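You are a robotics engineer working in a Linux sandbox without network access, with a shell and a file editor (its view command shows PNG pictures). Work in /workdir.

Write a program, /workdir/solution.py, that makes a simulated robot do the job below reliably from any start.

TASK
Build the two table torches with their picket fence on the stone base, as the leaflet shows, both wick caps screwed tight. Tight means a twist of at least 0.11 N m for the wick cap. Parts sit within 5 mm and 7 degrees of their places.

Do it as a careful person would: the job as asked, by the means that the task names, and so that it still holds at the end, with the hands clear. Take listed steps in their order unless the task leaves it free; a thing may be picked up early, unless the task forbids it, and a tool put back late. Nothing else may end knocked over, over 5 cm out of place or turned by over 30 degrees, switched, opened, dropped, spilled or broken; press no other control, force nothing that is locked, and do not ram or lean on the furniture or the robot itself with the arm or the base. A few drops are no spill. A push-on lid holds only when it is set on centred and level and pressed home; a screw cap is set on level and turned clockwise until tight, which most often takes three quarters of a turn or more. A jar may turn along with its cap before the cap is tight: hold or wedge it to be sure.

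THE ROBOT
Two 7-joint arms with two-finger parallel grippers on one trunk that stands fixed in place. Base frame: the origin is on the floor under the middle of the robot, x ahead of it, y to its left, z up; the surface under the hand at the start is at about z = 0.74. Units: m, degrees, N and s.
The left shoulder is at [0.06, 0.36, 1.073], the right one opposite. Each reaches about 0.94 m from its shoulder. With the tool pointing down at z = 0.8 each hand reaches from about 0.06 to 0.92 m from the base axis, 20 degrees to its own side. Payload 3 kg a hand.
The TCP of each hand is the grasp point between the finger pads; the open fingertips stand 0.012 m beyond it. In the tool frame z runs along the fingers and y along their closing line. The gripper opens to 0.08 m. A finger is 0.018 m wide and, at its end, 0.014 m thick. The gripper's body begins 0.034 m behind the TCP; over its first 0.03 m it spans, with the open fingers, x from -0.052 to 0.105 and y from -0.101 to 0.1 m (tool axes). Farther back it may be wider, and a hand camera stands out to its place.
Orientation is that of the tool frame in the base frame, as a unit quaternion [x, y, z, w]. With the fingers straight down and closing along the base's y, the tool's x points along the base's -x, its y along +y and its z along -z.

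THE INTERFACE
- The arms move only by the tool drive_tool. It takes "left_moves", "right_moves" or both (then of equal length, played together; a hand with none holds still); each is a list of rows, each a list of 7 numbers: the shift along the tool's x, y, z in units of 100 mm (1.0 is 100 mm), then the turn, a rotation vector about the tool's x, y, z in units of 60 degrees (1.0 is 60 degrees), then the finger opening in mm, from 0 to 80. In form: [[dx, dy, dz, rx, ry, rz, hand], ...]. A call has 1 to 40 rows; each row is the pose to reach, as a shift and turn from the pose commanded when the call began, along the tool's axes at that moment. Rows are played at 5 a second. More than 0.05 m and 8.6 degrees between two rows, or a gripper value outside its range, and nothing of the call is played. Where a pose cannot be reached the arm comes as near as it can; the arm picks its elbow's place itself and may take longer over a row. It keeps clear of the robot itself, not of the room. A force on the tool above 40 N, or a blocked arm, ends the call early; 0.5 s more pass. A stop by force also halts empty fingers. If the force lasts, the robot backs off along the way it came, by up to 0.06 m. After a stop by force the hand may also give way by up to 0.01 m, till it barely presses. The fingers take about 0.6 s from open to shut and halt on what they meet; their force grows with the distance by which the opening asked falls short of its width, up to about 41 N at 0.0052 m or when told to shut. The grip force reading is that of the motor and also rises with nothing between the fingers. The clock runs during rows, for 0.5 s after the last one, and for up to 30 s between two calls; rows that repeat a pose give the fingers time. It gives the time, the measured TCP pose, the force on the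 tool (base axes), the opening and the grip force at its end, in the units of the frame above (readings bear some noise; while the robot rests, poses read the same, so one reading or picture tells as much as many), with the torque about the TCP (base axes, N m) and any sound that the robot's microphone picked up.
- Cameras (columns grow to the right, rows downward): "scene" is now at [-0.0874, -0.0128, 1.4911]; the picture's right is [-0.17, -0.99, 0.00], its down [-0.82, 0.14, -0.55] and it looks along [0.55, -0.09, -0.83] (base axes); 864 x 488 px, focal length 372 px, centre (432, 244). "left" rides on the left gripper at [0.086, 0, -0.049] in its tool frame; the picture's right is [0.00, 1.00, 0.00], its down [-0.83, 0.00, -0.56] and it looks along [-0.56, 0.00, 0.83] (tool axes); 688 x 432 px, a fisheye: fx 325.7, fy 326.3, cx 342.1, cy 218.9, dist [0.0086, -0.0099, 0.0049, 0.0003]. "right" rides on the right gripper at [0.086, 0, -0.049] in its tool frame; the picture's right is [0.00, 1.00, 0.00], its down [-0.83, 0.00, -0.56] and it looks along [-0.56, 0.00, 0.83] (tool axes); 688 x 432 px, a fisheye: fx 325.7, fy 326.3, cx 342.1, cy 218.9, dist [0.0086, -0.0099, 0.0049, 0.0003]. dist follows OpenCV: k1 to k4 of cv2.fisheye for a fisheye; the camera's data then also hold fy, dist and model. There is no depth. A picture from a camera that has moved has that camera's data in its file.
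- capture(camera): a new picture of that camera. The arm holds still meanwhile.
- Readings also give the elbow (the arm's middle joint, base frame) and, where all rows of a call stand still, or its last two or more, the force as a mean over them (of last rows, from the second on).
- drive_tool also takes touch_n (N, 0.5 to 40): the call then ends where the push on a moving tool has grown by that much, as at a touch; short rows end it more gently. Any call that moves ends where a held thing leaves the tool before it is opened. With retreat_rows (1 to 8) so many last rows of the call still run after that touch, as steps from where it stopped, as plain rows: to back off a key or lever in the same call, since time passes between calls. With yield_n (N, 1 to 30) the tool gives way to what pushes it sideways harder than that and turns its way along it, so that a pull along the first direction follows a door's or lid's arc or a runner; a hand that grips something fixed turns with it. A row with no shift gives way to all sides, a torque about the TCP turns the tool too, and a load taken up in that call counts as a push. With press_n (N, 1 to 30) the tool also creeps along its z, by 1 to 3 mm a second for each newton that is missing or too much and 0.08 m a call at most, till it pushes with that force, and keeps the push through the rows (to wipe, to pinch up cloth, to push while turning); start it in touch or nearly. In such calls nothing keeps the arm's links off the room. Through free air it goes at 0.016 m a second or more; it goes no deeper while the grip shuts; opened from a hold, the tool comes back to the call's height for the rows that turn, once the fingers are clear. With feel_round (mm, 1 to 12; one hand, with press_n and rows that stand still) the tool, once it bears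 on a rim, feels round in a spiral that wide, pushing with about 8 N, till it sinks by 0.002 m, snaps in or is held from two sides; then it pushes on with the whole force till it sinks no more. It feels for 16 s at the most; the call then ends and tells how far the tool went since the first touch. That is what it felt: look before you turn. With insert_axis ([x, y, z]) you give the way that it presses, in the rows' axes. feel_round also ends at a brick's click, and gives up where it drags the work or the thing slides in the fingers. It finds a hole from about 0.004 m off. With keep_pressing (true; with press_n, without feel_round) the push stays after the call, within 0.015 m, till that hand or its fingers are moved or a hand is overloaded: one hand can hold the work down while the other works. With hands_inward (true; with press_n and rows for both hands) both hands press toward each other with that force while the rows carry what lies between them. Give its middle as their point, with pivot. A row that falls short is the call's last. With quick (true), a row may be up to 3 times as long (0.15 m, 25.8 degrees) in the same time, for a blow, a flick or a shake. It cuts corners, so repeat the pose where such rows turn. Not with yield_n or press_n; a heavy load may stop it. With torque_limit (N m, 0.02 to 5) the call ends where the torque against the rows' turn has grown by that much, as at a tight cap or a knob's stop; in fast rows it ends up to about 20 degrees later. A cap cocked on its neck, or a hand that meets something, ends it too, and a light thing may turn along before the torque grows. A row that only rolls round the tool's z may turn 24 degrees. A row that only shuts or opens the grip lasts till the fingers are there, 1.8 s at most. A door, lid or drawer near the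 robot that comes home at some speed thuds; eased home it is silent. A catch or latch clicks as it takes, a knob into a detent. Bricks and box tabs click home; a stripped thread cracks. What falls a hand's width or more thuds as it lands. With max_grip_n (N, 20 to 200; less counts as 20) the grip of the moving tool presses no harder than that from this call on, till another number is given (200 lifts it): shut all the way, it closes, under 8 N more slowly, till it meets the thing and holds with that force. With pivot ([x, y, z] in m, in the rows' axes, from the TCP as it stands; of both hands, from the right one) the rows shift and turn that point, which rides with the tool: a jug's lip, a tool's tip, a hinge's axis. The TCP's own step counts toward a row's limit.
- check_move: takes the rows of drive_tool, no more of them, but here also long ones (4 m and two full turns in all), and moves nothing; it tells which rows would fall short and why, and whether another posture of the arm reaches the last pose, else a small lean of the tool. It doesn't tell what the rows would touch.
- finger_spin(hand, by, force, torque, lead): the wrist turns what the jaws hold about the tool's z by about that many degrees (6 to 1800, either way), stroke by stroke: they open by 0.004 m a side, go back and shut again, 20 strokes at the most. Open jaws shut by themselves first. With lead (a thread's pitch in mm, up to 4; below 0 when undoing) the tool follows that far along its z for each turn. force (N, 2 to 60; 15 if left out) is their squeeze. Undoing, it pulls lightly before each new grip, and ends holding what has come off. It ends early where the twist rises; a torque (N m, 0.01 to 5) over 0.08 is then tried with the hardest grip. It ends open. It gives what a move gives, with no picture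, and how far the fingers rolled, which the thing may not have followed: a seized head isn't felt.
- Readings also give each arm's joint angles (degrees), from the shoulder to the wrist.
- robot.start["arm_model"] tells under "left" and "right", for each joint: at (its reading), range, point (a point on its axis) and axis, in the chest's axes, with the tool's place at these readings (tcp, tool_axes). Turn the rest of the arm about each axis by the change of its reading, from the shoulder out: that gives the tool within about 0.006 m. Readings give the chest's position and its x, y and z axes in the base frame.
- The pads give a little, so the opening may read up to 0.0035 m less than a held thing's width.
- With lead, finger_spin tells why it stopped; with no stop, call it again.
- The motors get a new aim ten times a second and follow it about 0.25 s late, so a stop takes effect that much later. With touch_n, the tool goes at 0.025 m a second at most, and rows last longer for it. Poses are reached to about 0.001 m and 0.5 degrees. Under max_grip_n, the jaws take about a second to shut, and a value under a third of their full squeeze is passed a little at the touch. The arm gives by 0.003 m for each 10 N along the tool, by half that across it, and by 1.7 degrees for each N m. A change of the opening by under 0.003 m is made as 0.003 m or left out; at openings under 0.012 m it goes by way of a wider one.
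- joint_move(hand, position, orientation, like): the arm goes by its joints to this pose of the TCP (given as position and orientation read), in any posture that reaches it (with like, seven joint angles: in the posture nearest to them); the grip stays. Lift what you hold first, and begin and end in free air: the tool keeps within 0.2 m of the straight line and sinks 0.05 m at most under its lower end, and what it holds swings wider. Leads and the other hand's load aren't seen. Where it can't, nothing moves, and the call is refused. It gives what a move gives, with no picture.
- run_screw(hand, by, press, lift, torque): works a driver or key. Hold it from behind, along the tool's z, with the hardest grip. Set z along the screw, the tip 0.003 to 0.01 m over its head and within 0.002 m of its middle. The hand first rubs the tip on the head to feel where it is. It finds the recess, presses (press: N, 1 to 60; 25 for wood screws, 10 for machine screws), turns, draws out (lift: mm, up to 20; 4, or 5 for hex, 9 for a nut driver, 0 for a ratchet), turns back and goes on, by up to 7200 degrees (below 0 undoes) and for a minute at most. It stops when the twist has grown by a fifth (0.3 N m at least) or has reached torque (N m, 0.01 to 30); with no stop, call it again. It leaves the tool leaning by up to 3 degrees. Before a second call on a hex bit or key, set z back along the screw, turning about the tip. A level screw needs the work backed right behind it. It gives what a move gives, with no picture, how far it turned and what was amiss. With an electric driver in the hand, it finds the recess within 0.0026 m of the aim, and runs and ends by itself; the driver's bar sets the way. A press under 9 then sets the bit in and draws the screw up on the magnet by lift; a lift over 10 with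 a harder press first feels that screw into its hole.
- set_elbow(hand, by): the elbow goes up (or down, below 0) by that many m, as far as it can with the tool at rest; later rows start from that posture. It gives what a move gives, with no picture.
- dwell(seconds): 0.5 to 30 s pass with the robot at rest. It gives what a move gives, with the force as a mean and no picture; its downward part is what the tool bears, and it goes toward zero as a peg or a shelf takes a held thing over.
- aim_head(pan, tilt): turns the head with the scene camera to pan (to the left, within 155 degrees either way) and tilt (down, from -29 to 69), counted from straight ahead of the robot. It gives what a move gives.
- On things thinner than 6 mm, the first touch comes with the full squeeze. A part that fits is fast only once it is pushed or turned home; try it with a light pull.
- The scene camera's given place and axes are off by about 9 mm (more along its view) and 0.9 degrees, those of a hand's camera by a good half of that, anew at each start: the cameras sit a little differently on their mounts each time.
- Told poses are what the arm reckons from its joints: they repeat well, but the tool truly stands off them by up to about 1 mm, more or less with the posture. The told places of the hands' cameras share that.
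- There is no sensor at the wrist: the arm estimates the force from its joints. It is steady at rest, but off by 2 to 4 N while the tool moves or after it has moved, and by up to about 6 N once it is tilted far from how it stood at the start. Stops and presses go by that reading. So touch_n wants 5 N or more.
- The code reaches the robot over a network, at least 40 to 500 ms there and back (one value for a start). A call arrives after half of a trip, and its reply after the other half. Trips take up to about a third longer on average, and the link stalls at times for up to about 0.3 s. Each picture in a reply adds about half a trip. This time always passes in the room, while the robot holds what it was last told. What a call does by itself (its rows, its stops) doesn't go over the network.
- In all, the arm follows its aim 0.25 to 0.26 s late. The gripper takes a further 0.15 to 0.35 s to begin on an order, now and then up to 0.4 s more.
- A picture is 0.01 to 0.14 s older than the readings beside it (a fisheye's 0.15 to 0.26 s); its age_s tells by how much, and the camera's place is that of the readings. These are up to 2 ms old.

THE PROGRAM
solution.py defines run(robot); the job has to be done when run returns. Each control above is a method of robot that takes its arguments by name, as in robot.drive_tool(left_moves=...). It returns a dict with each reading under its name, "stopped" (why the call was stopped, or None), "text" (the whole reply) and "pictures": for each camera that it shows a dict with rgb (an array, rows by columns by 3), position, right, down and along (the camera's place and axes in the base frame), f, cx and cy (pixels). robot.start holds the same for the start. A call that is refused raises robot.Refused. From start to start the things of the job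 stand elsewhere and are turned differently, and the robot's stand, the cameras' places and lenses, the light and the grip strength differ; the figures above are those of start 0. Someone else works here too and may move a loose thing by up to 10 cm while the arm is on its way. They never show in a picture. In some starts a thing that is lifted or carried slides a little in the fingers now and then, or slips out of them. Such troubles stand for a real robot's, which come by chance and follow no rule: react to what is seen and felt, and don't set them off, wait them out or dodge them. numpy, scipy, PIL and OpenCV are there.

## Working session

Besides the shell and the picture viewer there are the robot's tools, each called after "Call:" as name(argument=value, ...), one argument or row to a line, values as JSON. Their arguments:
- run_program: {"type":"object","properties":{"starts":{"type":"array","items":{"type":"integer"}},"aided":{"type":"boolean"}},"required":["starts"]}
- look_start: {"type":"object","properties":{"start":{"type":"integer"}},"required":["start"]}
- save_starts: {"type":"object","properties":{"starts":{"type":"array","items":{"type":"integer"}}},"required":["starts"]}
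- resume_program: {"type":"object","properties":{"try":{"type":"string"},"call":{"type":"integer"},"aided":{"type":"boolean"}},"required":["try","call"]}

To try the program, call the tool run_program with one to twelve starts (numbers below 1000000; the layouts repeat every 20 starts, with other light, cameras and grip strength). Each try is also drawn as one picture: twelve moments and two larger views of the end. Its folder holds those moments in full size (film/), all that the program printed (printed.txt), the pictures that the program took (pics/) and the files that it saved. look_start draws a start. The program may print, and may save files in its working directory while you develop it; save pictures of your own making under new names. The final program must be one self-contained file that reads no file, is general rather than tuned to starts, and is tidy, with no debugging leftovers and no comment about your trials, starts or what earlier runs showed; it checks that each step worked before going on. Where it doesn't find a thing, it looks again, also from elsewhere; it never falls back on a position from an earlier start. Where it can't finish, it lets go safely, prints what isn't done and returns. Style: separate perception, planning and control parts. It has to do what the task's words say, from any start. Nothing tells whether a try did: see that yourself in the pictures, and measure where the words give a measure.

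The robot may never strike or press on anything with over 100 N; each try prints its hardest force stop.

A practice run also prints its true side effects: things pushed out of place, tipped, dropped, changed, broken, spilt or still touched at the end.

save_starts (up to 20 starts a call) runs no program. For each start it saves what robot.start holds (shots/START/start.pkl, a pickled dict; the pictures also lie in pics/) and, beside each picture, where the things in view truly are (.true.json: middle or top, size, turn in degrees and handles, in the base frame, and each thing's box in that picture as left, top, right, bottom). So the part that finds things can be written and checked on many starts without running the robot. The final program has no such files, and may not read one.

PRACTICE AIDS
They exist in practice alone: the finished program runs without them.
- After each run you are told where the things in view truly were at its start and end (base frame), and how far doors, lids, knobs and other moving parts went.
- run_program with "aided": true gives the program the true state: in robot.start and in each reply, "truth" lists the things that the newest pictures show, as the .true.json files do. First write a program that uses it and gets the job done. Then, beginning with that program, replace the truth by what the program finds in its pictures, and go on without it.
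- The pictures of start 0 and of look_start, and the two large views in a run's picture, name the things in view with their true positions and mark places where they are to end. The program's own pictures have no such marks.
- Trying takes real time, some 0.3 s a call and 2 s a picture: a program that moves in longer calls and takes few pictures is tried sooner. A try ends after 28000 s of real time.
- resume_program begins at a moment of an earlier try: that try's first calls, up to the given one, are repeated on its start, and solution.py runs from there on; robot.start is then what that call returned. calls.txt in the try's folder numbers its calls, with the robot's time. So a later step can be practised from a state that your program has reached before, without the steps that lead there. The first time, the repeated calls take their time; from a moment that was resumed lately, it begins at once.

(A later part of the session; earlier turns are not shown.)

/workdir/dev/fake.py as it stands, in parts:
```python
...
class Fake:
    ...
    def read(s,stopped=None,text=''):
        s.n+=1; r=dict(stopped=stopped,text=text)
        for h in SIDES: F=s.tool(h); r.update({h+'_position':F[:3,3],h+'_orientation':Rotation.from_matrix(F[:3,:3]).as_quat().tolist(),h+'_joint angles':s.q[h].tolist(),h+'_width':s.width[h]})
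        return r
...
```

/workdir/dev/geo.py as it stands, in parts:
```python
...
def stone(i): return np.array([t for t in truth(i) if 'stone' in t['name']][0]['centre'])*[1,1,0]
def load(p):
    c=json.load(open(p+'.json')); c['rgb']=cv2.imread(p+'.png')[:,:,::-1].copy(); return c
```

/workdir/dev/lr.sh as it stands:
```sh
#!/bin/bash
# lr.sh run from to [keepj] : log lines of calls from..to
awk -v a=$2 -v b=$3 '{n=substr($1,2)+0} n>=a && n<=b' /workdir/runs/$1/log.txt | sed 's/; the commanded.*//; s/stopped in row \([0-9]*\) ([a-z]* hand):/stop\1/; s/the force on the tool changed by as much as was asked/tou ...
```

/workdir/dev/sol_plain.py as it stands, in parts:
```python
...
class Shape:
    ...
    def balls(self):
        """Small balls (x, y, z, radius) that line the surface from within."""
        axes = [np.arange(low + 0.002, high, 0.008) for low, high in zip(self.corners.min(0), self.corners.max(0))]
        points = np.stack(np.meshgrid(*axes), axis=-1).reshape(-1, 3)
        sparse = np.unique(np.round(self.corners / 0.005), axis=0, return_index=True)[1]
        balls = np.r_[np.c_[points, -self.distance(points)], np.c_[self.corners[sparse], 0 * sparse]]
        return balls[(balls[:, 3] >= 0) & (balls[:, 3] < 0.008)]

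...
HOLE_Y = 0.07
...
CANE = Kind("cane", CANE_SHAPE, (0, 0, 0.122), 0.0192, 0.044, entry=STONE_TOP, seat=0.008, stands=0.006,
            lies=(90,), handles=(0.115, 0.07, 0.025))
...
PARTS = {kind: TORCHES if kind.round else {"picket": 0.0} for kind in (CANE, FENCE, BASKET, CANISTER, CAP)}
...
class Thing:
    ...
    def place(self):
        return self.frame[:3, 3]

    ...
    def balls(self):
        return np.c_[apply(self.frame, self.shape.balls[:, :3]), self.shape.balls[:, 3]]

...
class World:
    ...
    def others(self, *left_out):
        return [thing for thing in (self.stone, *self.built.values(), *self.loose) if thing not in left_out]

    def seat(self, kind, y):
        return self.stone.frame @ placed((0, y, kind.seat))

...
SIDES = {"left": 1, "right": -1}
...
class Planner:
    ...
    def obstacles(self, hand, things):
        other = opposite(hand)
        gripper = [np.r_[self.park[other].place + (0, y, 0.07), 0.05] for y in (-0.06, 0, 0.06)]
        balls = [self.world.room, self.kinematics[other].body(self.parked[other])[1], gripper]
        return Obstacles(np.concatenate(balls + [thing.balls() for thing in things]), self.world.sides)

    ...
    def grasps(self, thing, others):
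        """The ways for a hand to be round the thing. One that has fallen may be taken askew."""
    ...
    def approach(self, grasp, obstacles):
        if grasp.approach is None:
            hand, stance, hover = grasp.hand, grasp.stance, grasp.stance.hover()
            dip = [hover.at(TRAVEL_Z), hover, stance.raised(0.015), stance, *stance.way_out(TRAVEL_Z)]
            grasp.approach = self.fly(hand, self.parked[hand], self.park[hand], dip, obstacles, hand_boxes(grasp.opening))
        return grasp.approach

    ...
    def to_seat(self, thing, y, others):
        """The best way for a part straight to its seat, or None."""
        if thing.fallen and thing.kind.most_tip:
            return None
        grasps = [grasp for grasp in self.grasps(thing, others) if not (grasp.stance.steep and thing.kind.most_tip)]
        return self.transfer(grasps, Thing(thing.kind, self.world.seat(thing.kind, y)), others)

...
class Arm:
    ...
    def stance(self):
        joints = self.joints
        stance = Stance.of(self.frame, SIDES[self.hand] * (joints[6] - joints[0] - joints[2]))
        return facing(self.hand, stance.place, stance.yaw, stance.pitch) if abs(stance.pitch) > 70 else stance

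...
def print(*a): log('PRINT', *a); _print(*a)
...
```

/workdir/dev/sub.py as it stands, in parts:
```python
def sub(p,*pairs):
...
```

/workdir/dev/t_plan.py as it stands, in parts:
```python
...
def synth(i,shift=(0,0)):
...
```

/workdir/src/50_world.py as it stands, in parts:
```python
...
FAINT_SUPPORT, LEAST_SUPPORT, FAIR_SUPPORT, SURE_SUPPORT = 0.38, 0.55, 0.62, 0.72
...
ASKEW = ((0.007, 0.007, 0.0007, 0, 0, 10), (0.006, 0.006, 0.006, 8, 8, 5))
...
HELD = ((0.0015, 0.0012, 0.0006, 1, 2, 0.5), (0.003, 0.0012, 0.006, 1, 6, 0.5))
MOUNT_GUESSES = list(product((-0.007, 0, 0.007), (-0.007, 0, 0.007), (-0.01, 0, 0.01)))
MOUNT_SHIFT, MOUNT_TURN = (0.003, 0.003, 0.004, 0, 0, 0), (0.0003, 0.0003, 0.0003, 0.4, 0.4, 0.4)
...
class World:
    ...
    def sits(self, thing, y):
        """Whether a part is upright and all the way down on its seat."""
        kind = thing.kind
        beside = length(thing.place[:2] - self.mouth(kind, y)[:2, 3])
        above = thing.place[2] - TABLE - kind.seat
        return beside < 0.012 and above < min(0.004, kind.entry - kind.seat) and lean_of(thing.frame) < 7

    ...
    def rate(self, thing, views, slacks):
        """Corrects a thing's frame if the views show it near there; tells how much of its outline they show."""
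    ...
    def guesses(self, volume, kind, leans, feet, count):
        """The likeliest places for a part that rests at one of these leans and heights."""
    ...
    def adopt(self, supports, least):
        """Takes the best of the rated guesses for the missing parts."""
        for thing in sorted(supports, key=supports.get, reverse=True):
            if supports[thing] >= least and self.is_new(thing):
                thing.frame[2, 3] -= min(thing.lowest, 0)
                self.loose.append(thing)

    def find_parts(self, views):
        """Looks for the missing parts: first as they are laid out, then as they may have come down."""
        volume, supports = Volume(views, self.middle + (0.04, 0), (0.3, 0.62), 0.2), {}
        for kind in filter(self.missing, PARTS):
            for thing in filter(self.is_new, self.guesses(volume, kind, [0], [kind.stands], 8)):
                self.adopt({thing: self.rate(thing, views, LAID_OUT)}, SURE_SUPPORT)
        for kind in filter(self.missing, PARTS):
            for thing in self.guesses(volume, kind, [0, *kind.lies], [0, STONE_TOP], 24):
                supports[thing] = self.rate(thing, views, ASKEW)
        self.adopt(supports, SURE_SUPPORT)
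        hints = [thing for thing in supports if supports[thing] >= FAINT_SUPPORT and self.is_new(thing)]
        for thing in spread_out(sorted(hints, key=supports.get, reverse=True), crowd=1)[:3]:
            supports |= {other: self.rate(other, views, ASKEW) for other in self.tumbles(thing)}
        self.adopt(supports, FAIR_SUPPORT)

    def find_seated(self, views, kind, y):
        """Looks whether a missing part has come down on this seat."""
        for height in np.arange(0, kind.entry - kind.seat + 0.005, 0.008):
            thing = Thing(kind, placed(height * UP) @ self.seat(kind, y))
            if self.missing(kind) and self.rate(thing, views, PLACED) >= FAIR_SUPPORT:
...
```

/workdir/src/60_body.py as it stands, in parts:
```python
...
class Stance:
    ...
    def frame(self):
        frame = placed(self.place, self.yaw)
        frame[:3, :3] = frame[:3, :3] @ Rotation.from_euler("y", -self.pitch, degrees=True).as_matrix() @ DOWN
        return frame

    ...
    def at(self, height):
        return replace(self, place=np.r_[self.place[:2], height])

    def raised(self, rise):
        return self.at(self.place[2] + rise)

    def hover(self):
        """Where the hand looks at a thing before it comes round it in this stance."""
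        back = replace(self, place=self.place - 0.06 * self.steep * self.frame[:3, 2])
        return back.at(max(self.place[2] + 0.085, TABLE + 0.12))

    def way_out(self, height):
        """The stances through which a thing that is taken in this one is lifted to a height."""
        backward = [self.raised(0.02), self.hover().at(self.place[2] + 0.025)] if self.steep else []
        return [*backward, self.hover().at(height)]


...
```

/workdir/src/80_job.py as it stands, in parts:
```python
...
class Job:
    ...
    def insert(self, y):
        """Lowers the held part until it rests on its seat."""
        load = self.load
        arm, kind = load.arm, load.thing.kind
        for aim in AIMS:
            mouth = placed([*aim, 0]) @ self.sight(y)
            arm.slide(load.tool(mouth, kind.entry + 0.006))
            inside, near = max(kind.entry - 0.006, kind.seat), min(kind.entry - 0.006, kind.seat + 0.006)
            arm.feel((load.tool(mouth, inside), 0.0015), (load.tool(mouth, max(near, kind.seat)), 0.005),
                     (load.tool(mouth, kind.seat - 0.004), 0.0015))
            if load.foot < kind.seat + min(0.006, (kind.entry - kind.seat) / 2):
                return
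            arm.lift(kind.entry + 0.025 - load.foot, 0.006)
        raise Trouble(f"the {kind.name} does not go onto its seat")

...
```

View /workdir/view/a.png

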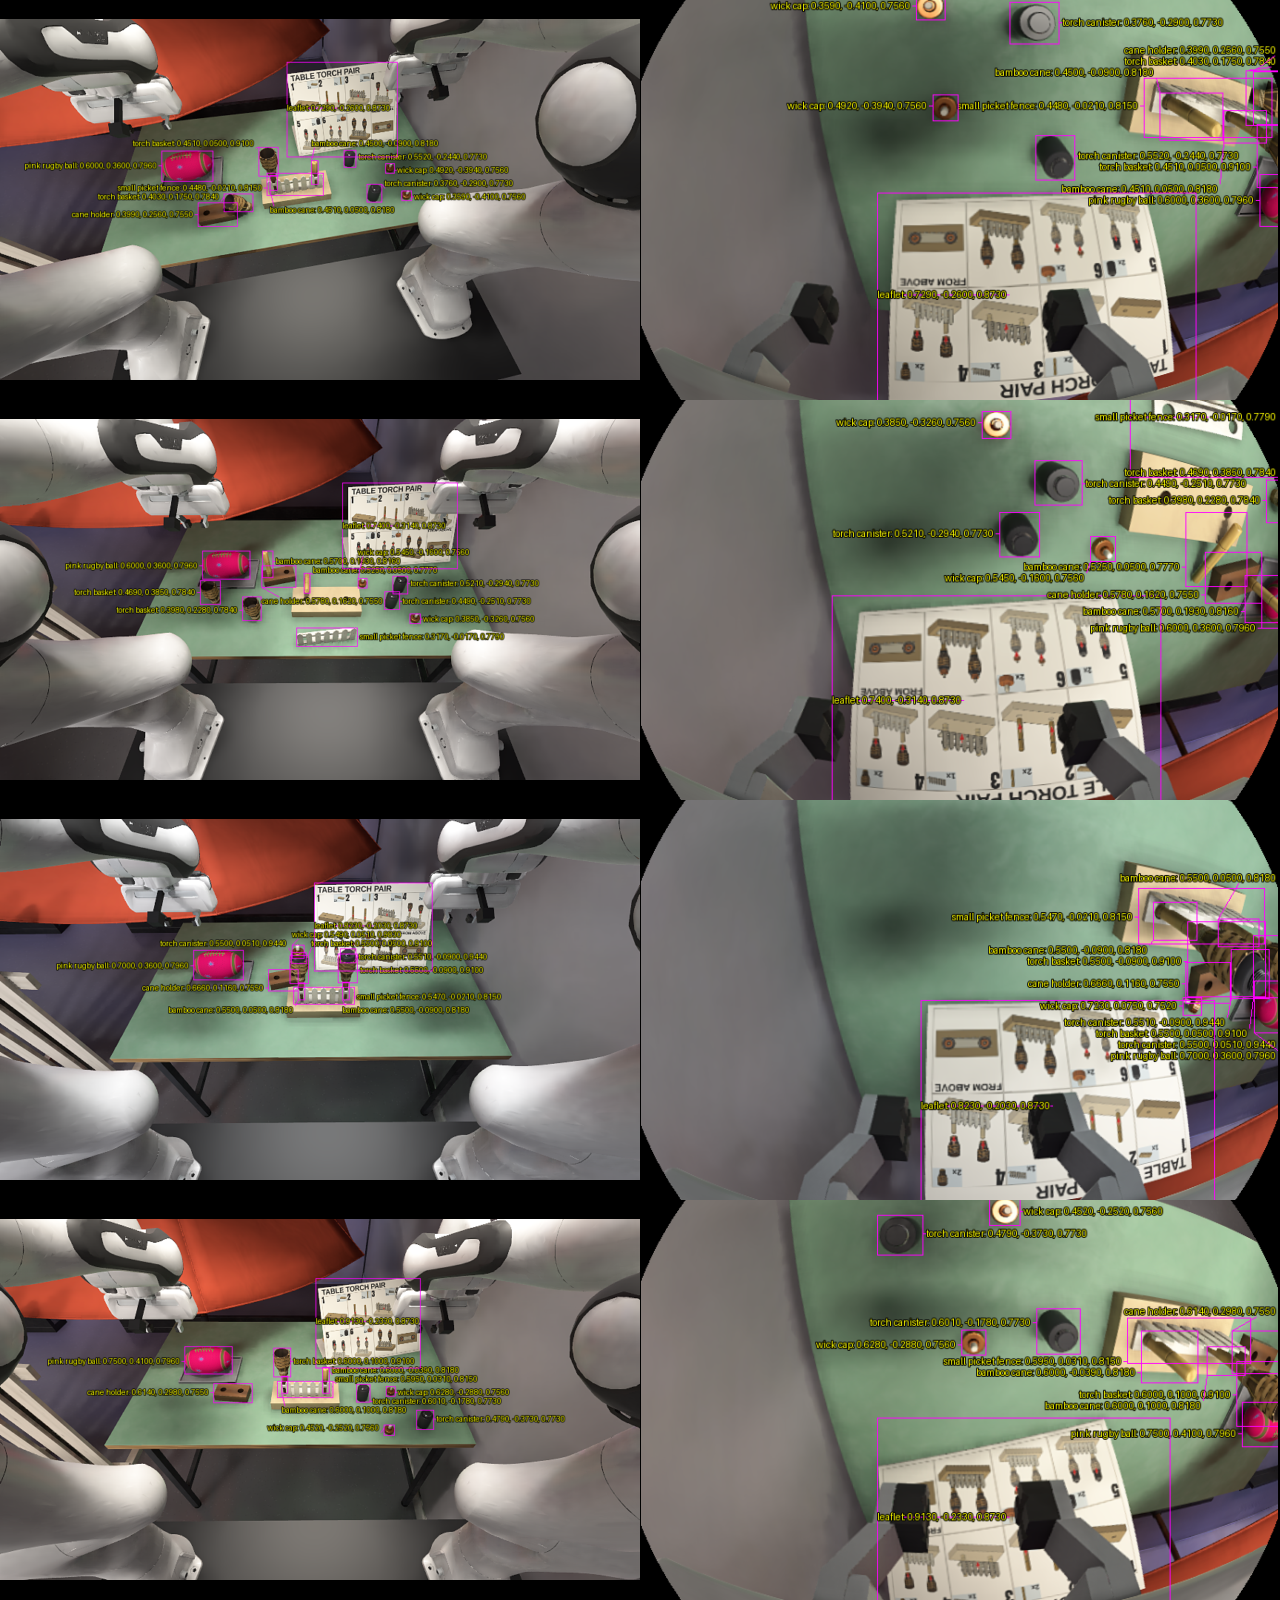

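```bash
cd /workdir/dev && pkill -f fake.py; python3 - <<'EOF'
import re
T=open('fake_a.txt').read().split('layout ')[1:]
for t in T:
    L=t.strip().split('\n')
    if 'DONE' in L[-1] and not any('HIT' in l for l in L): continue
    out=[]
    for l in L[1:]:
        if 'left the tool' in l: continue
        l=re.sub(r' +',' ',l.replace('Trying to ',''))[:130]
        if l not in out and not ('IK FAIL' in l and sum('IK FAIL' in o for o in out)>1): out.append(l)
    print('L',L[0],' | '.join(out[-7:]))
EOF
```

```text
L 0  DROP canister l0 [ 12. -23. 3.] |  set_elbow |  HIT right -14 [ 1. -12. 33.] pitch 0 ['withdraw', 'go_park', 'fly', 'move', 'drive'] |  DROP cap l123 [ 4. -36. 1.] |  DROP cap l0 [ -4. -41. 2.] |  DROP cap l0 [ 5. -29. 2.] |  -> DONE 402 calls 185s
L 1  set_elbow |  HIT right -8 [ -0. -34. 33.] pitch -13 ['clear_hands', 'go_park', 'fly', 'move', 'drive'] |  DROP canister l90 [ -7. -37. 2.] |  HIT right -4 [ -2. -34. 33.] pitch -18 ['clear_hands', 'go_park', 'fly', 'move', 'drive'] |  IK FAIL right [ -7. -35. 12.] [ 11. -9. -6. 166. 20. 30. -135.] | fit the right canister: the right arm fell short. |  -> ['fit the right canister'] 333 calls 830s
L 2  DROP cane l0 [-4. 36. 7.] |  DROP canister l90 [14. -6. 2.] |  DROP canister l0 [ -6. -15. 3.] | fit the right canister: there is no clear way for the canister. |  -> ['fit the right canister'] 256 calls 375s
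L 5 fit the right cane: there is no clear way for the cane. |  -> ['fit the right cane'] 120 calls 66s
L 7  DROP cane l90 [ 4. -4. 5.] |  DROP fence l0 [-5. -2. 8.] |  DROP basket l90 [-7. 32. 3.] |  HIT right -3 [-10. 1. 3.] pitch 12 ['work', 'fit', 'pick', 'feel', 'drive'] |  -> DONE 291 calls 172s
L 8  DROP basket l90 [-2. 28. 3.] |  DROP basket l0 [-4. 29. 4.] |  set_elbow |  HIT right -1 [ -0. -21. 33.] pitch -0 ['withdraw', 'go_park', 'fly', 'move', 'drive'] |  DROP cap l90 [-3. 4. 5.] | fit the left cap: there is no clear way for the cap. |  -> ['fit the left cap'] 253 calls 59s
L 10  DROP basket l90 [-16. 16. 3.] |  DROP basket l90 [-10. 21. 3.] |  set_elbow |  HIT right -5 [ 1. -33. 34.] pitch -3 ['clear_hands', 'go_park', 'fly', 'move', 'drive'] |  DROP canister l90 [ 1. -16. 2.] |  DROP canister l0 [ 8. -22. 3.] |  -> DONE 304 calls 268s
L 11  DROP fence l0 [4. 5. 8.] | fit the picket fence: there is no clear way for the fence. |  -> ['fit the picket fence'] 142 calls 117s
L 12  HIT right -2 [17. -7. 10.] pitch 0 ['work', 'fit', 'pick', 'feel', 'drive'] |  DROP cane l90 [20. -6. 1.] | fit the right cane: the cane is no longer where it was. |  DROP canister l0 [-5. -1. 7.] |  DROP canister l90 [-4. 10. 6.] | fit the left canister: there is no clear way for the canister. |  -> ['fit the left canister'] 430 calls 485s
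L 13  DROP cap l123 [-7. -4. 1.] |  HIT right -2 [-7. -4. 2.] pitch 24 ['make_room', 'make_ready', 'pick', 'feel', 'drive'] |  IK FAIL right [-0. -9. 28.] [-59. -79. 96. 146. -2. -24. 85.] |  IK FAIL right [ -0. -10. 29.] [-59. -79. 96. 146. -2. -24. 85.] | fit the right cap: the right arm fell short. | fit the right cap: there is no clear way for the cap. |  -> ['fit the right cap'] 345 calls 132s
L 16  DROP canister l0 [-11. -43. 3.] |  set_elbow |  HIT right -3 [ -2. -19. 33.] pitch 14 ['withdraw', 'go_park', 'fly', 'move', 'drive'] |  -> DONE 233 calls 23s
L 17  set_elbow |  IK FAIL right [-4. -8. 19.] [-20. 90. 45. 99. 69. 127. 12.] | fit the right cane: the right arm fell short. |  HIT right 0 [ -4. -20. 4.] pitch -0 ['work', 'clear_hands', 'set_down', 'feel', 'drive'] |  HIT right 0 [-10. -30. 10.] pitch -0 ['work', 'fit', 'pick', 'feel', 'drive'] |  IK FAIL right [-10. -30. 9.] [-53. -0. 69. 165. 1. 15. 119.] |  -> ['fit the right cane'] 160 calls 142s
L 18  DROP cane l90 [ 4. 11. 5.] |  DROP cane l90 [ 3. 17. 1.] |  DROP cane l0 [ 2. 29. 7.] |  DROP fence l0 [-2. -4. 8.] |  DROP canister l90 [ 5. -10. 6.] | fit the right canister: there is no clear way for the canister. |  -> ['fit the right canister'] 320 calls 52s
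L 19  DROP fence l0 [-11. 5. 4.] |  DROP canister l90 [ -4. -18. 2.] |  DROP canister l90 [ 6. -28. 2.] |  set_elbow |  HIT right -21 [ -5. -35. 34.] pitch 0 ['withdraw', 'go_park', 'fly', 'move', 'drive'] |  -> DONE 306 calls 73s
L 0  DROP basket l90 [ 4. 10. 6.] | fit the left basket: there is no clear way for the basket. |  -> ['fit the left basket'] 156 calls 27s
L 2  DROP cane l90 [-5. -1. 5.] |  DROP cane l0 [ 3. -20. 7.] |  DROP basket l76 [-11. 16. 3.] |  DROP canister l0 [ -9. -22. 3.] |  DROP canister l90 [ 4. -7. 6.] | fit the right canister: there is no clear way for the canister. |  -> ['fit the right canister'] 332 calls 95s
L 3  DROP cane l0 [ 2. 34. 7.] |  DROP cane l0 [-1. 9. 11.] |  DROP cane l0 [-0. 15. 7.] |  DROP cane l90 [-1. 5. 5.] |  HIT right -1 [ 12. -24. 10.] pitch 0 ['work', 'fit', 'pick', 'feel', 'drive'] |  DROP cane l0 [-2. 8. 11.] |  -> DONE 336 calls 70s
L 4  DROP basket l0 [-5. 7. 8.] |  DROP basket l90 [4. 6. 6.] | fit the left basket: there is no clear way for the basket. |  -> ['fit the left basket'] 183 calls 56s
L 5  DROP cane l0 [ 0. 5. 11.] | fit the right cane: there is no clear way for the cane. |  -> ['fit the right cane'] 146 calls 40s
L 6  DROP canister l90 [-10. -29. 2.] |  DROP canister l90 [ -7. -24. 2.] |  HIT right 0 [ -5. -27. 5.] pitch -61 ['work', 'clear_hands', 'set_fingers', 'move', 'drive'] |  DROP canister l90 [ -3. -21. 2.] |  DROP cap l0 [-14. -22. 2.] | fit the right canister: there is no clear way for the canister. |  -> ['fit the right canister'] 435 calls 176s
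L 7 fit the left cane: the right arm fell short. |  HIT right -2 [16. -0. 1.] pitch 0 ['set_down', 'let_go', 'set_fingers', 'move', 'drive'] |  set_elbow |  HIT right -7 [ 9. -16. 33.] pitch -0 ['clear_hands', 'go_park', 'fly', 'move', 'drive'] |  DROP cane l90 [ 22. -26. 1.] |  DROP cap l123 [-9. 22. 1.] | fit the right cane: there is no clear way for the cane.
```

```bash
cd /workdir/dev && cat t_after.py; sed -n 1,40p t_plan.py; du -sh ../runs; df -h /workdir | tail -1
```

```text
# t_after.py run:n ... : the survey that ended at call n, offline
from show import *
import re
np.set_printoptions(precision=0)
def survey_at(run,n):
    M,F=mounts(run); L=open(run+'/log.txt').read().split('\n'); num=lambda l:int(l[1:].split()[0])
    cnt=max(f['views'] for f in F if f['n']==n); C=[num(l) for l in L if '  capture' in l and 'scene' not in l and num(l)<=n][-cnt:]
    w=World(); w.stone=Thing(STONE,np.array([f for f in F if f['name']=='stone' and f['n']<=n][-1]['frame'])); w.middle=w.stone.place[:2]
    todo=[(k,y) for k in PARTS for y in PARTS[k].values()]; tr=[l for l in L if 'Trying to' in l and num(l)<n]
    if tr:
        m=re.search(r'(fit|tighten) the (\w+) (\w+):',tr[-1]); k=KD[m[3]]; todo=todo[:todo.index((k,PARTS[k][m[2]]))+(m[1]!='fit')]
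        for k,y in todo: w.built[k,y]=Thing(k,w.seat(k,y))
    return w,[getview(run,c,M) for c in C]
if __name__=='__main__':
  for a in sys.argv[1:]:
   r,_,ns=a.partition(':')
   for run in sorted(glob.glob('/workdir/runs/'+r)):
    if not os.path.exists(run+'/fits.json'): continue
    N=[int(x) for x in ns.split(',')] if ns else [int(l[1:].split()[0]) for l in open(run+'/log.txt') if '# find_parts' in l][:1]
    for n in N:
        w,V=survey_at(run,n); _r=World.rate; S={}; t0=time.time()
        def spy(s,th,*a): S[th]=_r(s,th,*a); return S[th]
        World.rate=spy; w.find_parts(V); World.rate=_r
        print(run[-11:],n,len(V),'%.0fs'%(time.time()-t0),*['%s %.2f%s'%(t.kind.name[:4],S[t],' l%.0f z%.0f %s'%(lean_of(t.frame),t.lowest*1000,(t.middle-w.stone.place)[:2]*100) if t.fallen or abs(t.lowest-t.kind.stands)>.0012 else '') for t in w.loose],'MISSING'*any(map(w.missing,PARTS)),'| next',*['%s %.2f'%(k.name[:4],max([q for t,q in S.items() if t.kind is k and t not in w.loose]+[0])) for k in PARTS if sum(t.kind is k for t in S)>2],flush=True)
from lib import *
from geo import start,truth,stone
from types import SimpleNamespace as NS
LIKE=eval(os.environ.get('LIKE','(-25,-15,25,135,5,60,0)'))
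def boxpts(F,sx,sy,h):
    g=np.stack(np.meshgrid(np.linspace(-sx/2,sx/2,int(sx/.01)+1),np.linspace(-sy/2,sy/2,int(sy/.01)+1),np.linspace(0,h,int(h/.01)+1)),-1).reshape(-1,3)
    g=g[(np.abs(g[:,0])>sx/2-1e-6)|(np.abs(g[:,1])>sy/2-1e-6)|(g[:,2]>h-1e-6)]; return apply(F,g)
def synth(i,shift=(0,0)):
    T={}
    for t in truth(i): t=dict(t); t['centre']=np.array(t['centre'])+[*shift,0]; T.setdefault(t['name'].split()[-1],[]).append(t)
    c=T['stone'][0]['centre']; P=[]; T.setdefault('leaflet',[dict(centre=c+[.32,-.27,0],yaw=-90,size=[.42,.193])])
    for n,h in (('leaflet',.25),('holder',.03)):
        t=T[n][0]; P.append(boxpts(placed([*t['centre'][:2],TABLE],t['yaw']),*t['size'][:2],h))
    P.append(boxpts(placed([c[0]+.15,c[1]+.38,TABLE]),.14,.22,.02)); u=np.random.default_rng(0).normal(size=(1200,3)); P.append(u/length(u)[:,None]*[.06,.095,.07]+[c[0]+.145,c[1]+.38,.80])
    rim,d=trace(np.array([(.105,.7,0),(.116,.314,0),(.2,.2,0),(.568,-.234,0),(.9,.7,0)])+[c[0],c[1],PARASOL_RIM],.012)
    P+=[rim+r*(np.cross(UP,d)+UP) for r in (0,.02,.04,.06)]
    P=np.concatenate(P); P=P[P[:,0]<c[0]+.3]
    w=NS(room=np.c_[P,np.full(len(P),.003)],sides=(c[1]-.555,c[1]+.62),stone=Thing(STONE,true_frame('stone',T['stone'][0])))
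    V=World(); V.__dict__.update(w.__dict__); w=V; w.middle=c[:2]; w.table=np.stack(np.meshgrid(np.arange(c[0]-.12,c[0]+.26,CELL),np.arange(c[1]-.475,c[1]+.54,CELL),indexing='ij'),-1).reshape(-1,2)
    w.loose=[Thing(k,true_frame(k.name,t)) for k in PARTS for t in T.get(k.name,[])]
    st=start(i); K={h:Kinematics(st,h) for h in SIDES}; parked={}
    for h in SIDES:
        q=np.array(LIKE,float); parked[h]=K[h].follow(q,glide(K[h].forward(q)[0],park_stance(h,c).frame))[-1]
    return w,Planner({h:NS(kinematics=K[h],park=park_stance(h,c),parked=parked[h]) for h in SIDES},w)
if __name__=='__main__':
  for i in map(int,sys.argv[1:]):
    w,pl=synth(i); built=[w.stone]; loose=list(w.loose); print('start',i,w.stone.place[:2],len(loose),pl.parked['right'].round())
    for k in PARTS:
        for th,y in zip(sorted([t for t in loose if t.kind is k],key=lambda t:-t.place[1]),(HOLE_Y,-HOLE_Y) if k.round else (0,)):
            goal=w.stone.frame@placed([0,y,k.seat]); loose.remove(th); t=time.time(); p=pl.to_seat(th,y,built+loose); g=p and p.grasp; h=0
            print('  %8s'%k.name,(th.place-w.stone.place)[:2].round(2),'NONE' if p is None else '%5s pitch %3d yaw %4d %4d cost %.2f via %d%d%d'%(g.hand,g.stance.pitch,g.stance.yaw,p.release.yaw,p.cost,len(g.approach.stances)>1,len(p.carry)>1,len(p.retreat)>1),h and round(h,3),'%.1fs'%(time.time()-t),end='')
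            built.append(Thing(k,goal))
            if k is CAP:
                t=time.time(); s=pl.screwing(goal[:3,3],built+loose); print('  screw',s and (s.holder,s.ready.yaw,s.grip.yaw),'%.1fs'%(time.time()-t),end='')
            print()
3.0G	../runs
/dev/vda        252G  4.5G   77G   6% /
```

```bash
cd /workdir && grep -c "set_e" runs/025*/log.txt; grep -h -B1 -A2 "set_e" runs/025*/log.txt | cut -c1-220 | head -20; grep -il "leant\|lean on\|touched" runs/025*/*.txt | head; for r in runs/02*start{5,105,205,305,405}; do [ -f $r/log.txt ] && (echo $r; grep -m3 -E "way_to_seat|# transfer|# ready" $r/log.txt | cut -c1-170); done; ls -d runs/*start*5 | tail
```

```text
runs/025_start400/log.txt:0
runs/025_start402/log.txt:0
runs/025_start405/log.txt:0
runs/025_start406/log.txt:0
runs/025_start408/log.txt:0
runs/025_start409/log.txt:0
runs/025_start411/log.txt:0
runs/025_start414/log.txt:0
runs/025_start416/log.txt:0
runs/025_start417/log.txt:3
[123 320]   r drive p=[ 503.5 -109.9 1065.1] yaw 52.5 pit 0.5 w=29.5 F=[-0.5, -0.4, 1.9] j=[-85, 14, 117, 127, -15, 60, -12]
[124 321]   r set_e p=[ 503.8 -109.8 1064.8] yaw 52.6 pit 0.5 w=29.5 F=[-1.4, -1.0, 3.4] j=[-107, 8, 138, 127, -7, 59, -18] right hand out of reach, approached as far as the arm can: row 1
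[125 323]   r drive p=[ 518.7 -192.3 1072.2] yaw 29.8 pit 0.5 w=29.5 F=[-0.3, 1.1, 1.6] j=[-114, 14, 136, 130, -11, 61, -1]
[126 324]   r set_e p=[ 518.7 -192.3 1072. ] yaw 30.0 pit 0.3 w=29.5 F=[-1.3, 0.3, 1.1] j=[-114, 14, 136, 130, -11, 61, -1] right hand out of reach, approached as far as the arm can: row 1
[127 326]   r drive p=[ 534.9 -276.9 1078. ] yaw 7.6 pit -0.4 w=29.5 F=[-1.7, 0.5, 2.2] j=[-122, 16, 135, 130, -13, 63, 13]
[128 327]   r set_e p=[ 534.5 -276.5 1078. ] yaw 7.7 pit -0.2 w=29.5 F=[-0.7, 1.3, 2.6] j=[-142, 13, 153, 130, -7, 62, 8] right hand out of reach, approached as far as the arm can: row 1
[129 329]   r drive p=[ 538.8 -305.1 1079.5] yaw 0.1 pit 0.2 w=29.5 F=[-1.3, 0.4, 2.5] j=[-140, 14, 148, 130, -8, 61, 13]
[130 333]   r joint p=[ 539.1 -304.5 1079.7] yaw -0.2 pit -0.2 w=29.5 F=[-1.6, 0.0, 1.2] j=[-24, -13, 29, 130, 7, 62, 1]
runs/020_start105
[29 39] # transfer ('canister', array([ -0.1, -23.2]), 'right pitch 0 yaw 0 0 cost 0.37 via 000') cpu 0.7
[29 39] # transfer ('cap', array([  9.5, -14. ]), 'right pitch 0 yaw 0 0 cost 1.12 via 100') cpu 0.8
[29 39] # transfer ('cane', array([13.6, 15.1]), 'left pitch 12 yaw 45 30 cost 1.89 via 000') cpu 0.5
runs/024_start405
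[29 42] # way_to_seat l cane at [14. 15.] l0 y45 p24 sk0 o44 -> [-0.  7.] l0 y0 p24 z0.870 cost 2.74 via 100 cpu 1.6
runs/025_start405
[29 41] # way_to_seat l cane at [14. 15.] l0 y45 p24 sk0 o44 -> [-0.  7.] l0 y0 p24 z0.870 cost 2.74 via 100 cpu 1.4
[89 182] # ready ('cane', None) cpu 0.9
[133 308] # ready ('cane', None) cpu 0.8
runs/013_start5
runs/017_start5
runs/020_start105
runs/021_start15
runs/022_start215
runs/024_start405
runs/025_start405
```

```bash
cd /workdir/dev && cat > t_l5.py <<'EOF'
import sys; sys.argv=['x','1']
from t_reach import *
w,pl=synth(5); c=w.stone.place; true=w.room; room=np.load('/workdir/runs/025_start405/room29.npy' if os.path.exists('/workdir/runs/025_start405/room29.npy') else sorted(glob.glob('/workdir/runs/025_start405/room*.npy'),key=lambda p:int(p.split('room')[1][:-4]))[0]).astype(float)
canes=sorted([t for t in w.loose if t.kind is CANE],key=lambda t:t.place[1]); th=canes[1]; w.loose.remove(canes[0]); w.built[CANE,HOLE_Y]=Thing(CANE,w.seat(CANE,HOLE_Y))
for name,r in (('true',true),('real',room)):
    w.room=r; O=w.others(th); G=pl.grasps(th,O); print(name,len(G)); ob={h:pl.obstacles(h,O) for h in SIDES}
    for g in G[:12]: print('  ',g.hand,g.stance.yaw,g.stance.pitch,'%.2f %.2f'%(g.tightness,pl.approach(g,ob[g.hand]).cost))
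    p=pl.to_seat(th,-HOLE_Y,O); print(p and p.cost)
im=np.zeros((700,1300,3),np.uint8)
for P,col in ((room,None),):
    for x,y,z,_ in P[np.argsort(P[:,2])]:
        h=int(np.clip((z-.74)/.3,0,1)*170); cv2.circle(im,(int(650-(y-c[1])*1000),int(450-(x-c[0])*1000)),4,[int(v) for v in cv2.cvtColor(np.uint8([[[h,255,255]]]),cv2.COLOR_HSV2BGR)[0,0]],-1)
for t in w.others():
    for x,y,z,_ in t.balls(): cv2.circle(im,(int(650-(y-c[1])*1000),int(450-(x-c[0])*1000)),1,(255,255,255),-1)
cv2.imwrite('../view/a.png',im)
EOF
python3 t_l5.py
```

```text
true 20
   left 15.0 24 0.00 1.45
   left 30.0 24 0.00 0.16
   left 45.0 24 0.00 0.43
   left 60.0 24 0.00 2.75
   right 15.0 24 0.00 inf
   right 30.0 24 0.00 inf
   right 45.0 24 0.00 inf
   right 60.0 24 0.00 inf
   left 30.0 12 0.00 2.93
   right 30.0 12 0.00 inf
   left 45.0 12 0.02 1.41
   right 45.0 12 0.02 inf
1.8504373143552624
real 12
   left 30.0 24 0.00 inf
   right 30.0 24 0.00 inf
   left 15.0 24 0.02 inf
   right 15.0 24 0.02 inf
   left 45.0 24 0.23 inf
   right 45.0 24 0.23 inf
   left 30.0 12 0.69 inf
   right 30.0 12 0.69 inf
   right 210.0 -12 3.00 inf
   left -150.0 -12 3.00 inf
   left 0.0 24 3.09 inf
   right 0.0 24 3.09 inf
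None
```

View /workdir/view/a.png

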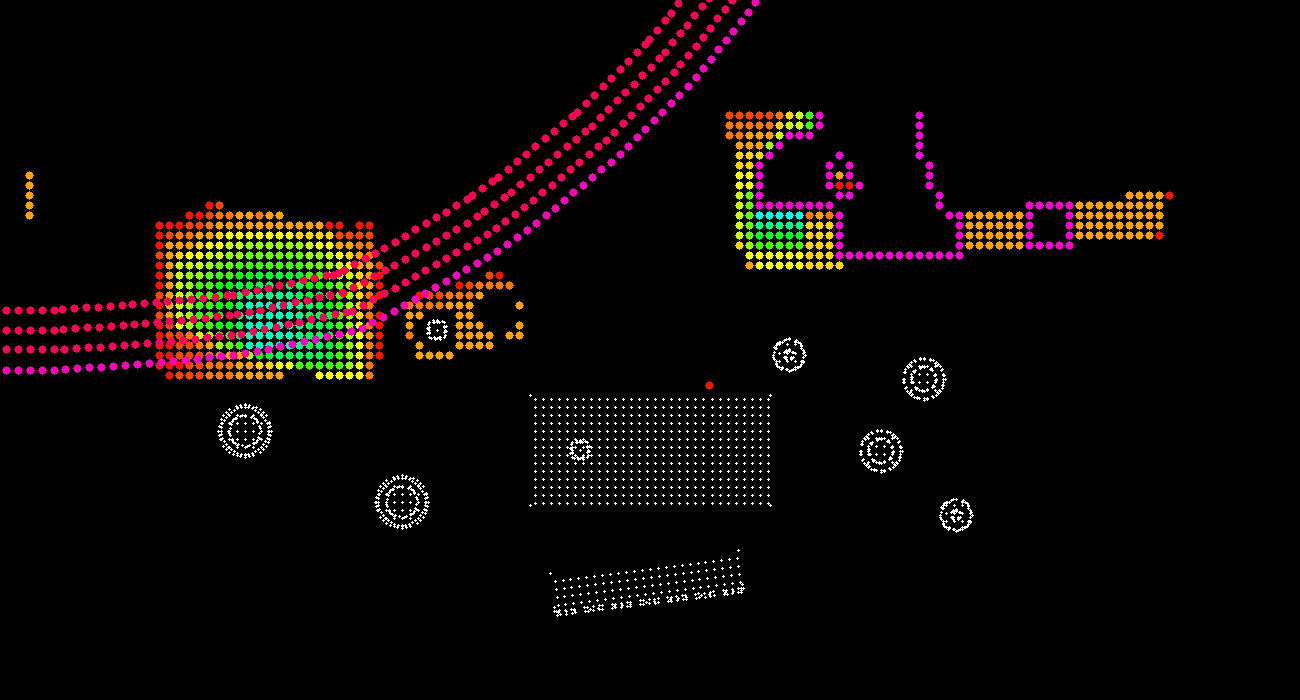

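```bash
cd /workdir/dev && rm -rf src_025 && cp -r ../src src_025 && python3 - <<'EOF'
from sub import sub
sub('src/60_body.py',
('''        back = replace(self, place=self.place - 0.06 * self.steep * self.frame[:3, 2])
''','''        back = replace(self, place=self.place - 0.06 * (abs(self.pitch) > 20) * self.frame[:3, 2])
'''),
('''        backward = [self.raised(0.02), self.hover().at(self.place[2] + 0.025)] if self.steep else []
''','''        free = self.raised(0.02 if self.steep else 0.04)
        backward = [free, self.hover().at(free.place[2] + 0.005)] if abs(self.pitch) > 20 else []
'''))
sub('src/80_job.py',
('''kind.seat + min(0.006, (kind.entry - kind.seat) / 2):''','''kind.seat + 0.006:'''))
sub('src/50_world.py',
('''above < min(0.004, kind.entry - kind.seat) and''','''above < 0.004 and'''),
('''        self.adopt(supports, FAIR_SUPPORT)
''','''        self.adopt(supports, FAIR_SUPPORT)
        for kind in filter(self.missing, PARTS):
            for thing in self.guesses(volume, kind, PROPPED if kind.round else (), [0], 16):
                supports[thing] = self.rate(thing, views, ASKEW)
        self.adopt(supports, FAIR_SUPPORT)
'''),
('''MOUNT_GUESSES =''','''# The leans that are tried for a part that has come to rest against something, or on its head.
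PROPPED = (30, 45, 60, 75, 105, 120, 135, 179)
MOUNT_GUESSES ='''))
EOF
python3 t_l5.py | tail -14; grep -h "# find_parts" ../runs/025_start40{0,5}/log.txt | cut -c1-12 | tr '\n' ' '; python3 t_after.py 025_start400:151,171 025_start405:69,89
```

```text
real 12
   left 30.0 24 0.00 0.00
   right 30.0 24 0.00 inf
   left 15.0 24 0.02 0.70
   right 15.0 24 0.02 inf
   left 45.0 24 0.23 1.17
   right 45.0 24 0.23 inf
   left 30.0 12 0.69 inf
   right 30.0 12 0.69 inf
   right 210.0 -12 3.00 inf
   left -150.0 -12 3.00 inf
   left 0.0 24 3.09 inf
   right 0.0 24 3.09 inf
1.689678642397956
[29 39] # fi [59 116] # f [151 294] #  [171 353] #  [214 449] #  [234 509] #  [257 570] #  [277 630] #  [300 691] #  [320 751] #  [343 812] #  [363 872] #  [386 932] #  [406 993] #  [429 1053] # [449 1113] # [472 1174] # [492 1232] # [29 41] # fi [69 122] # f [89 182] # f [113 247] #  [133 308] #  [157 373] #  [177 435] #  [201 499] #  [221 561] #  [245 625] #  [265 687] #  [289 751] #  [309 813] #  [333 878] #  [353 938] #  25_start400 151 10 49s bask 0.75 cani 0.82 cani 0.78 cap 0.86 cap 0.79 bask 0.79 l35 z0 [-5. 20.]  | next bask 0.78
25_start400 171 18 61s bask 0.74 cani 0.85 cani 0.83 cap 0.85 cap 0.85 bask 0.78 l35 z0 [-5. 20.]  | next bask 0.44
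25_start405 69 10 40s cane 0.90 fenc 0.75 bask 0.79 bask 0.76 cani 0.81 cani 0.89 cap 0.91 cap 0.88 cane 0.80 l116 z0 [8. 7.]  | next cane 0.79
25_start405 89 18 58s cane 0.90 fenc 0.73 bask 0.76 bask 0.79 cani 0.84 cani 0.85 cap 0.90 cap 0.85 cane 0.79 l116 z0 [8. 7.]  | next cane 0.79
```

```bash
cd /workdir && dev/lr.sh 025_start400 29 33 | grep -E "fit cane|drive|PRINT" | awk '{s=$0; sub(/.*sup /,"",s); if (s+0>0.55 || $0 ~ /drive|PRINT/ || $0 ~ /n1 /) print}' | cut -c1-170; cd dev; python3 t_after.py '025_start*' '024_start*' 2>&1 | cut -c1-210
```

```text
[29 39] fit cane n10 sup 0.87 at [400. 223.8 746.3] lean 0.0 yaw 0.0 by [ 2.1 -1.5 0.3] [0. 0. 0.] ERR [-1. -0.2 0.3]
[29 39] fit cane n10 sup 0.86 at [400. 223.8 746.2] lean 0.0 yaw 0.0 by [ 2.1 -1.5 0.2] [0. 0. 0.] ERR [-1. -0.2 0.2]
[29 39] fit cane n10 sup 0.71 at [398.4 289.3 746. ] lean 0.0 yaw 0.0 by [ 0.5 -6.1 0. ] [0. 0. 0.] ERR [0.4 1.3 0. ]
[29 39] fit cane n10 sup 0.73 at [398.1 287.6 746.1] lean 0.0 yaw 0.0 by [ 0.2 -7.7 0.1] [0. 0. 0.] ERR [ 0.1 -0.4 0.1]
[29 39] fit cane n10 sup 0.58 at [398.3 288. 740. ] lean 0.0 yaw 0.0 by [ 0.3 -7.3 -0. ] [0. 0. 0.] ERR [ 0.3 -0. -6. ]
[29 39] fit cane n10 sup 0.57 at [401.8 293.5 740. ] lean 4.1 yaw -0.1 by [ 3.9 -1.8 -0. ] [ 3.7 -1.8 0. ] ERR [ 1.5 1. -6.2]
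[29 39] fit cane n10 sup 0.68 at [399.5 265. 741.4] lean 8.8 yaw 0.1 by [-3.4 4.7 1.4] [-8.8 -0.9 0. ] ERR [ 0.4 -12.3 -5.4]
[29 39] fit cane n10 sup 0.58 at [528.7 258.4 746.9] lean 91.0 yaw -89.0 by [1.9 3.1 0.8] [-1. -1. -0.8] ERR [197.7 35.6 -70.3]
[29 39] fit cane n10 sup 0.60 at [668.9 261.8 744.1] lean 88.9 yaw 91.5 by [ 1.5 5.9 -1. ] [ 1.1 -1.5 0.1] ERR [197.9 36. -70.5]
[29 39] fit cane n10 sup 0.59 at [668.8 261.5 744.3] lean 89.0 yaw 91.3 by [ 1.9 5.7 -0.1] [ 1. -1.3 0.3] ERR [197.8 35.9 -70.5]
[29 39] fit cane n10 sup 0.57 at [528.7 258.5 747.2] lean 91.2 yaw -89.1 by [1.1 2.8 0. ] [-1.2 -0.9 -0.9] ERR [197.7 35.6 -70.2]
[30 73] l drive p=[396.8 282.3 940.5] yaw 95.9 pit -12.3 w=34.4 F=[1.2, -1.1, -0.9] 
[31 73] fit cane n1 sup 0.63 at [399.9 271.9 741.4] lean 8.8 yaw -0.0 by [0.4 6.8 1. ] [-0. 0. -0.1] ERR [ 0.9 -5.4 -5.4]
[31 73] fit cane n1 sup 0.62 at [400.2 272.2 741.4] lean 8.8 yaw 1.3 by [0.7 7.1 1.1] [ 0. -0.2 1.2] ERR [ 0.9 -5.2 -5.4]
[32 78] l drive T p=[398.5 289.5 854.9] yaw 96.0 pit -11.8 w=34.4 F=[2.2, -0.9, -1.0] 
[33 78] fit cane n1 sup 0.47 at [400.1 273. 741.4] lean 8.8 yaw 0.8 by [0.2 1.1 0.2] [ 0. -0.1 0.8] ERR [ 0.9 -4.4 -5.4]
[33 78] fit cane n1 sup 0.47 at [402.5 264.1 741.4] lean 8.8 yaw 3.2 by [ 2.5 -7.7 -1.2] [ 0.1 -0.5 3.2] ERR [ 2.8 -13.3 -5.4]
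[33 78] PRINT Trying to fit the left cane: the cane is no longer where it was.
25_start400 29 10 6s cane 0.89 cane 0.78 fenc 0.76 bask 0.74 bask 0.75 cani 0.78 cani 0.83 cap 0.89 cap 0.81  | next
25_start402 29 10 6s cane 0.93 cane 0.97 fenc 0.82 bask 0.89 bask 0.83 cani 0.85 cani 0.89 cap 0.86 cap 0.88  | next
25_start405 29 10 7s cane 0.87 cane 0.89 fenc 0.73 bask 0.79 bask 0.75 cani 0.81 cani 0.91 cap 0.88 cap 0.85  | next
25_start406 29 10 5s cane 0.84 cane 0.89 fenc 0.80 bask 0.83 bask 0.79 cani 0.95 cani 0.96 cap 0.89 cap 0.92  | next
25_start408 29 10 6s cane 0.93 cane 0.80 fenc 0.78 bask 0.82 bask 0.84 cani 0.94 cani 0.94 cap 0.87 cap 0.88  | next
25_start409 29 10 6s cane 0.94 cane 0.88 fenc 0.84 bask 0.81 bask 0.81 cani 0.98 cani 0.82 cap 0.91 cap 0.87  | next
25_start411 29 10 6s cane 0.94 cane 0.95 fenc 0.78 bask 0.84 bask 0.80 cani 0.90 cani 0.94 cap 0.85 cap 0.85  | next
25_start414 29 10 6s cane 0.93 cane 0.89 fenc 0.79 bask 0.80 bask 0.79 cani 0.80 cani 0.89 cap 0.83 cap 0.88  | next
25_start416 29 10 6s cane 0.92 cane 0.95 fenc 0.76 bask 0.80 bask 0.77 cani 0.87 cani 0.83 cap 0.85 cap 0.87  | next
25_start417 28 10 35s cane 0.87 fenc 0.77 bask 0.83 bask 0.77 cani 0.81 cani 0.88 cap 0.81 cap 0.75 cane 0.72 l179 z8 [-1. 33.]  | next cane 0.72
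24_start400 29 10 30s cane 0.85 cane 0.73 fenc 0.76 bask 0.75 cani 0.85 cani 0.83 cap 0.88 cap 0.81 bask 0.69  | next bask 0.69
24_start402 29 10 6s cane 0.93 cane 0.96 fenc 0.81 bask 0.89 bask 0.82 cani 0.86 cani 0.94 cap 0.86 cap 0.90  | next
24_start405 29 10 7s cane 0.89 cane 0.90 fenc 0.73 bask 0.86 bask 0.81 cani 0.76 cani 0.85 cap 0.90 cap 0.87  | next
24_start406 29 10 6s cane 0.86 cane 0.84 fenc 0.79 bask 0.81 bask 0.78 cani 0.96 cani 0.96 cap 0.88 cap 0.90  | next
24_start408 29 10 6s cane 0.93 cane 0.91 fenc 0.76 bask 0.84 bask 0.85 cani 0.89 cani 0.91 cap 0.85 cap 0.89  | next
24_start409 29 10 7s cane 0.94 cane 0.90 fenc 0.83 bask 0.83 bask 0.85 cani 0.81 cani 0.95 cap 0.91 cap 0.84  | next fenc 0.34
24_start411 29 10 6s cane 0.95 cane 0.96 fenc 0.79 bask 0.88 bask 0.82 cani 0.91 cani 0.92 cap 0.85 cap 0.87  | next
24_start414 29 10 6s cane 0.91 cane 0.87 fenc 0.78 bask 0.81 bask 0.75 cani 0.75 cani 0.84 cap 0.85 cap 0.83  | next
24_start416 29 10 6s cane 0.91 cane 0.96 fenc 0.75 bask 0.81 bask 0.75 cani 0.82 cani 0.82 cap 0.85 cap 0.85  | next
24_start417 28 10 5s cane 0.95 cane 0.82 fenc 0.76 bask 0.80 bask 0.86 cani 0.81 cani 0.89 cap 0.80 cap 0.76  | next
24_start418 29 10 43s cane 0.86 cane 0.92 fenc 0.80 bask 0.74 cani 0.82 cani 0.85 cap 0.86 cap 0.88 bask 0.68  | next bask 0.68
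24_start419 29 10 71s cane 0.74 cani 0.72 cani 0.76 cap 0.78 cap 0.80 cane 0.77 l1 z8 [ 2. 25.] fenc 0.71 bask 0.70 bask 0.65  | next cane 0.63 fenc 0.70 bask 0.70
```

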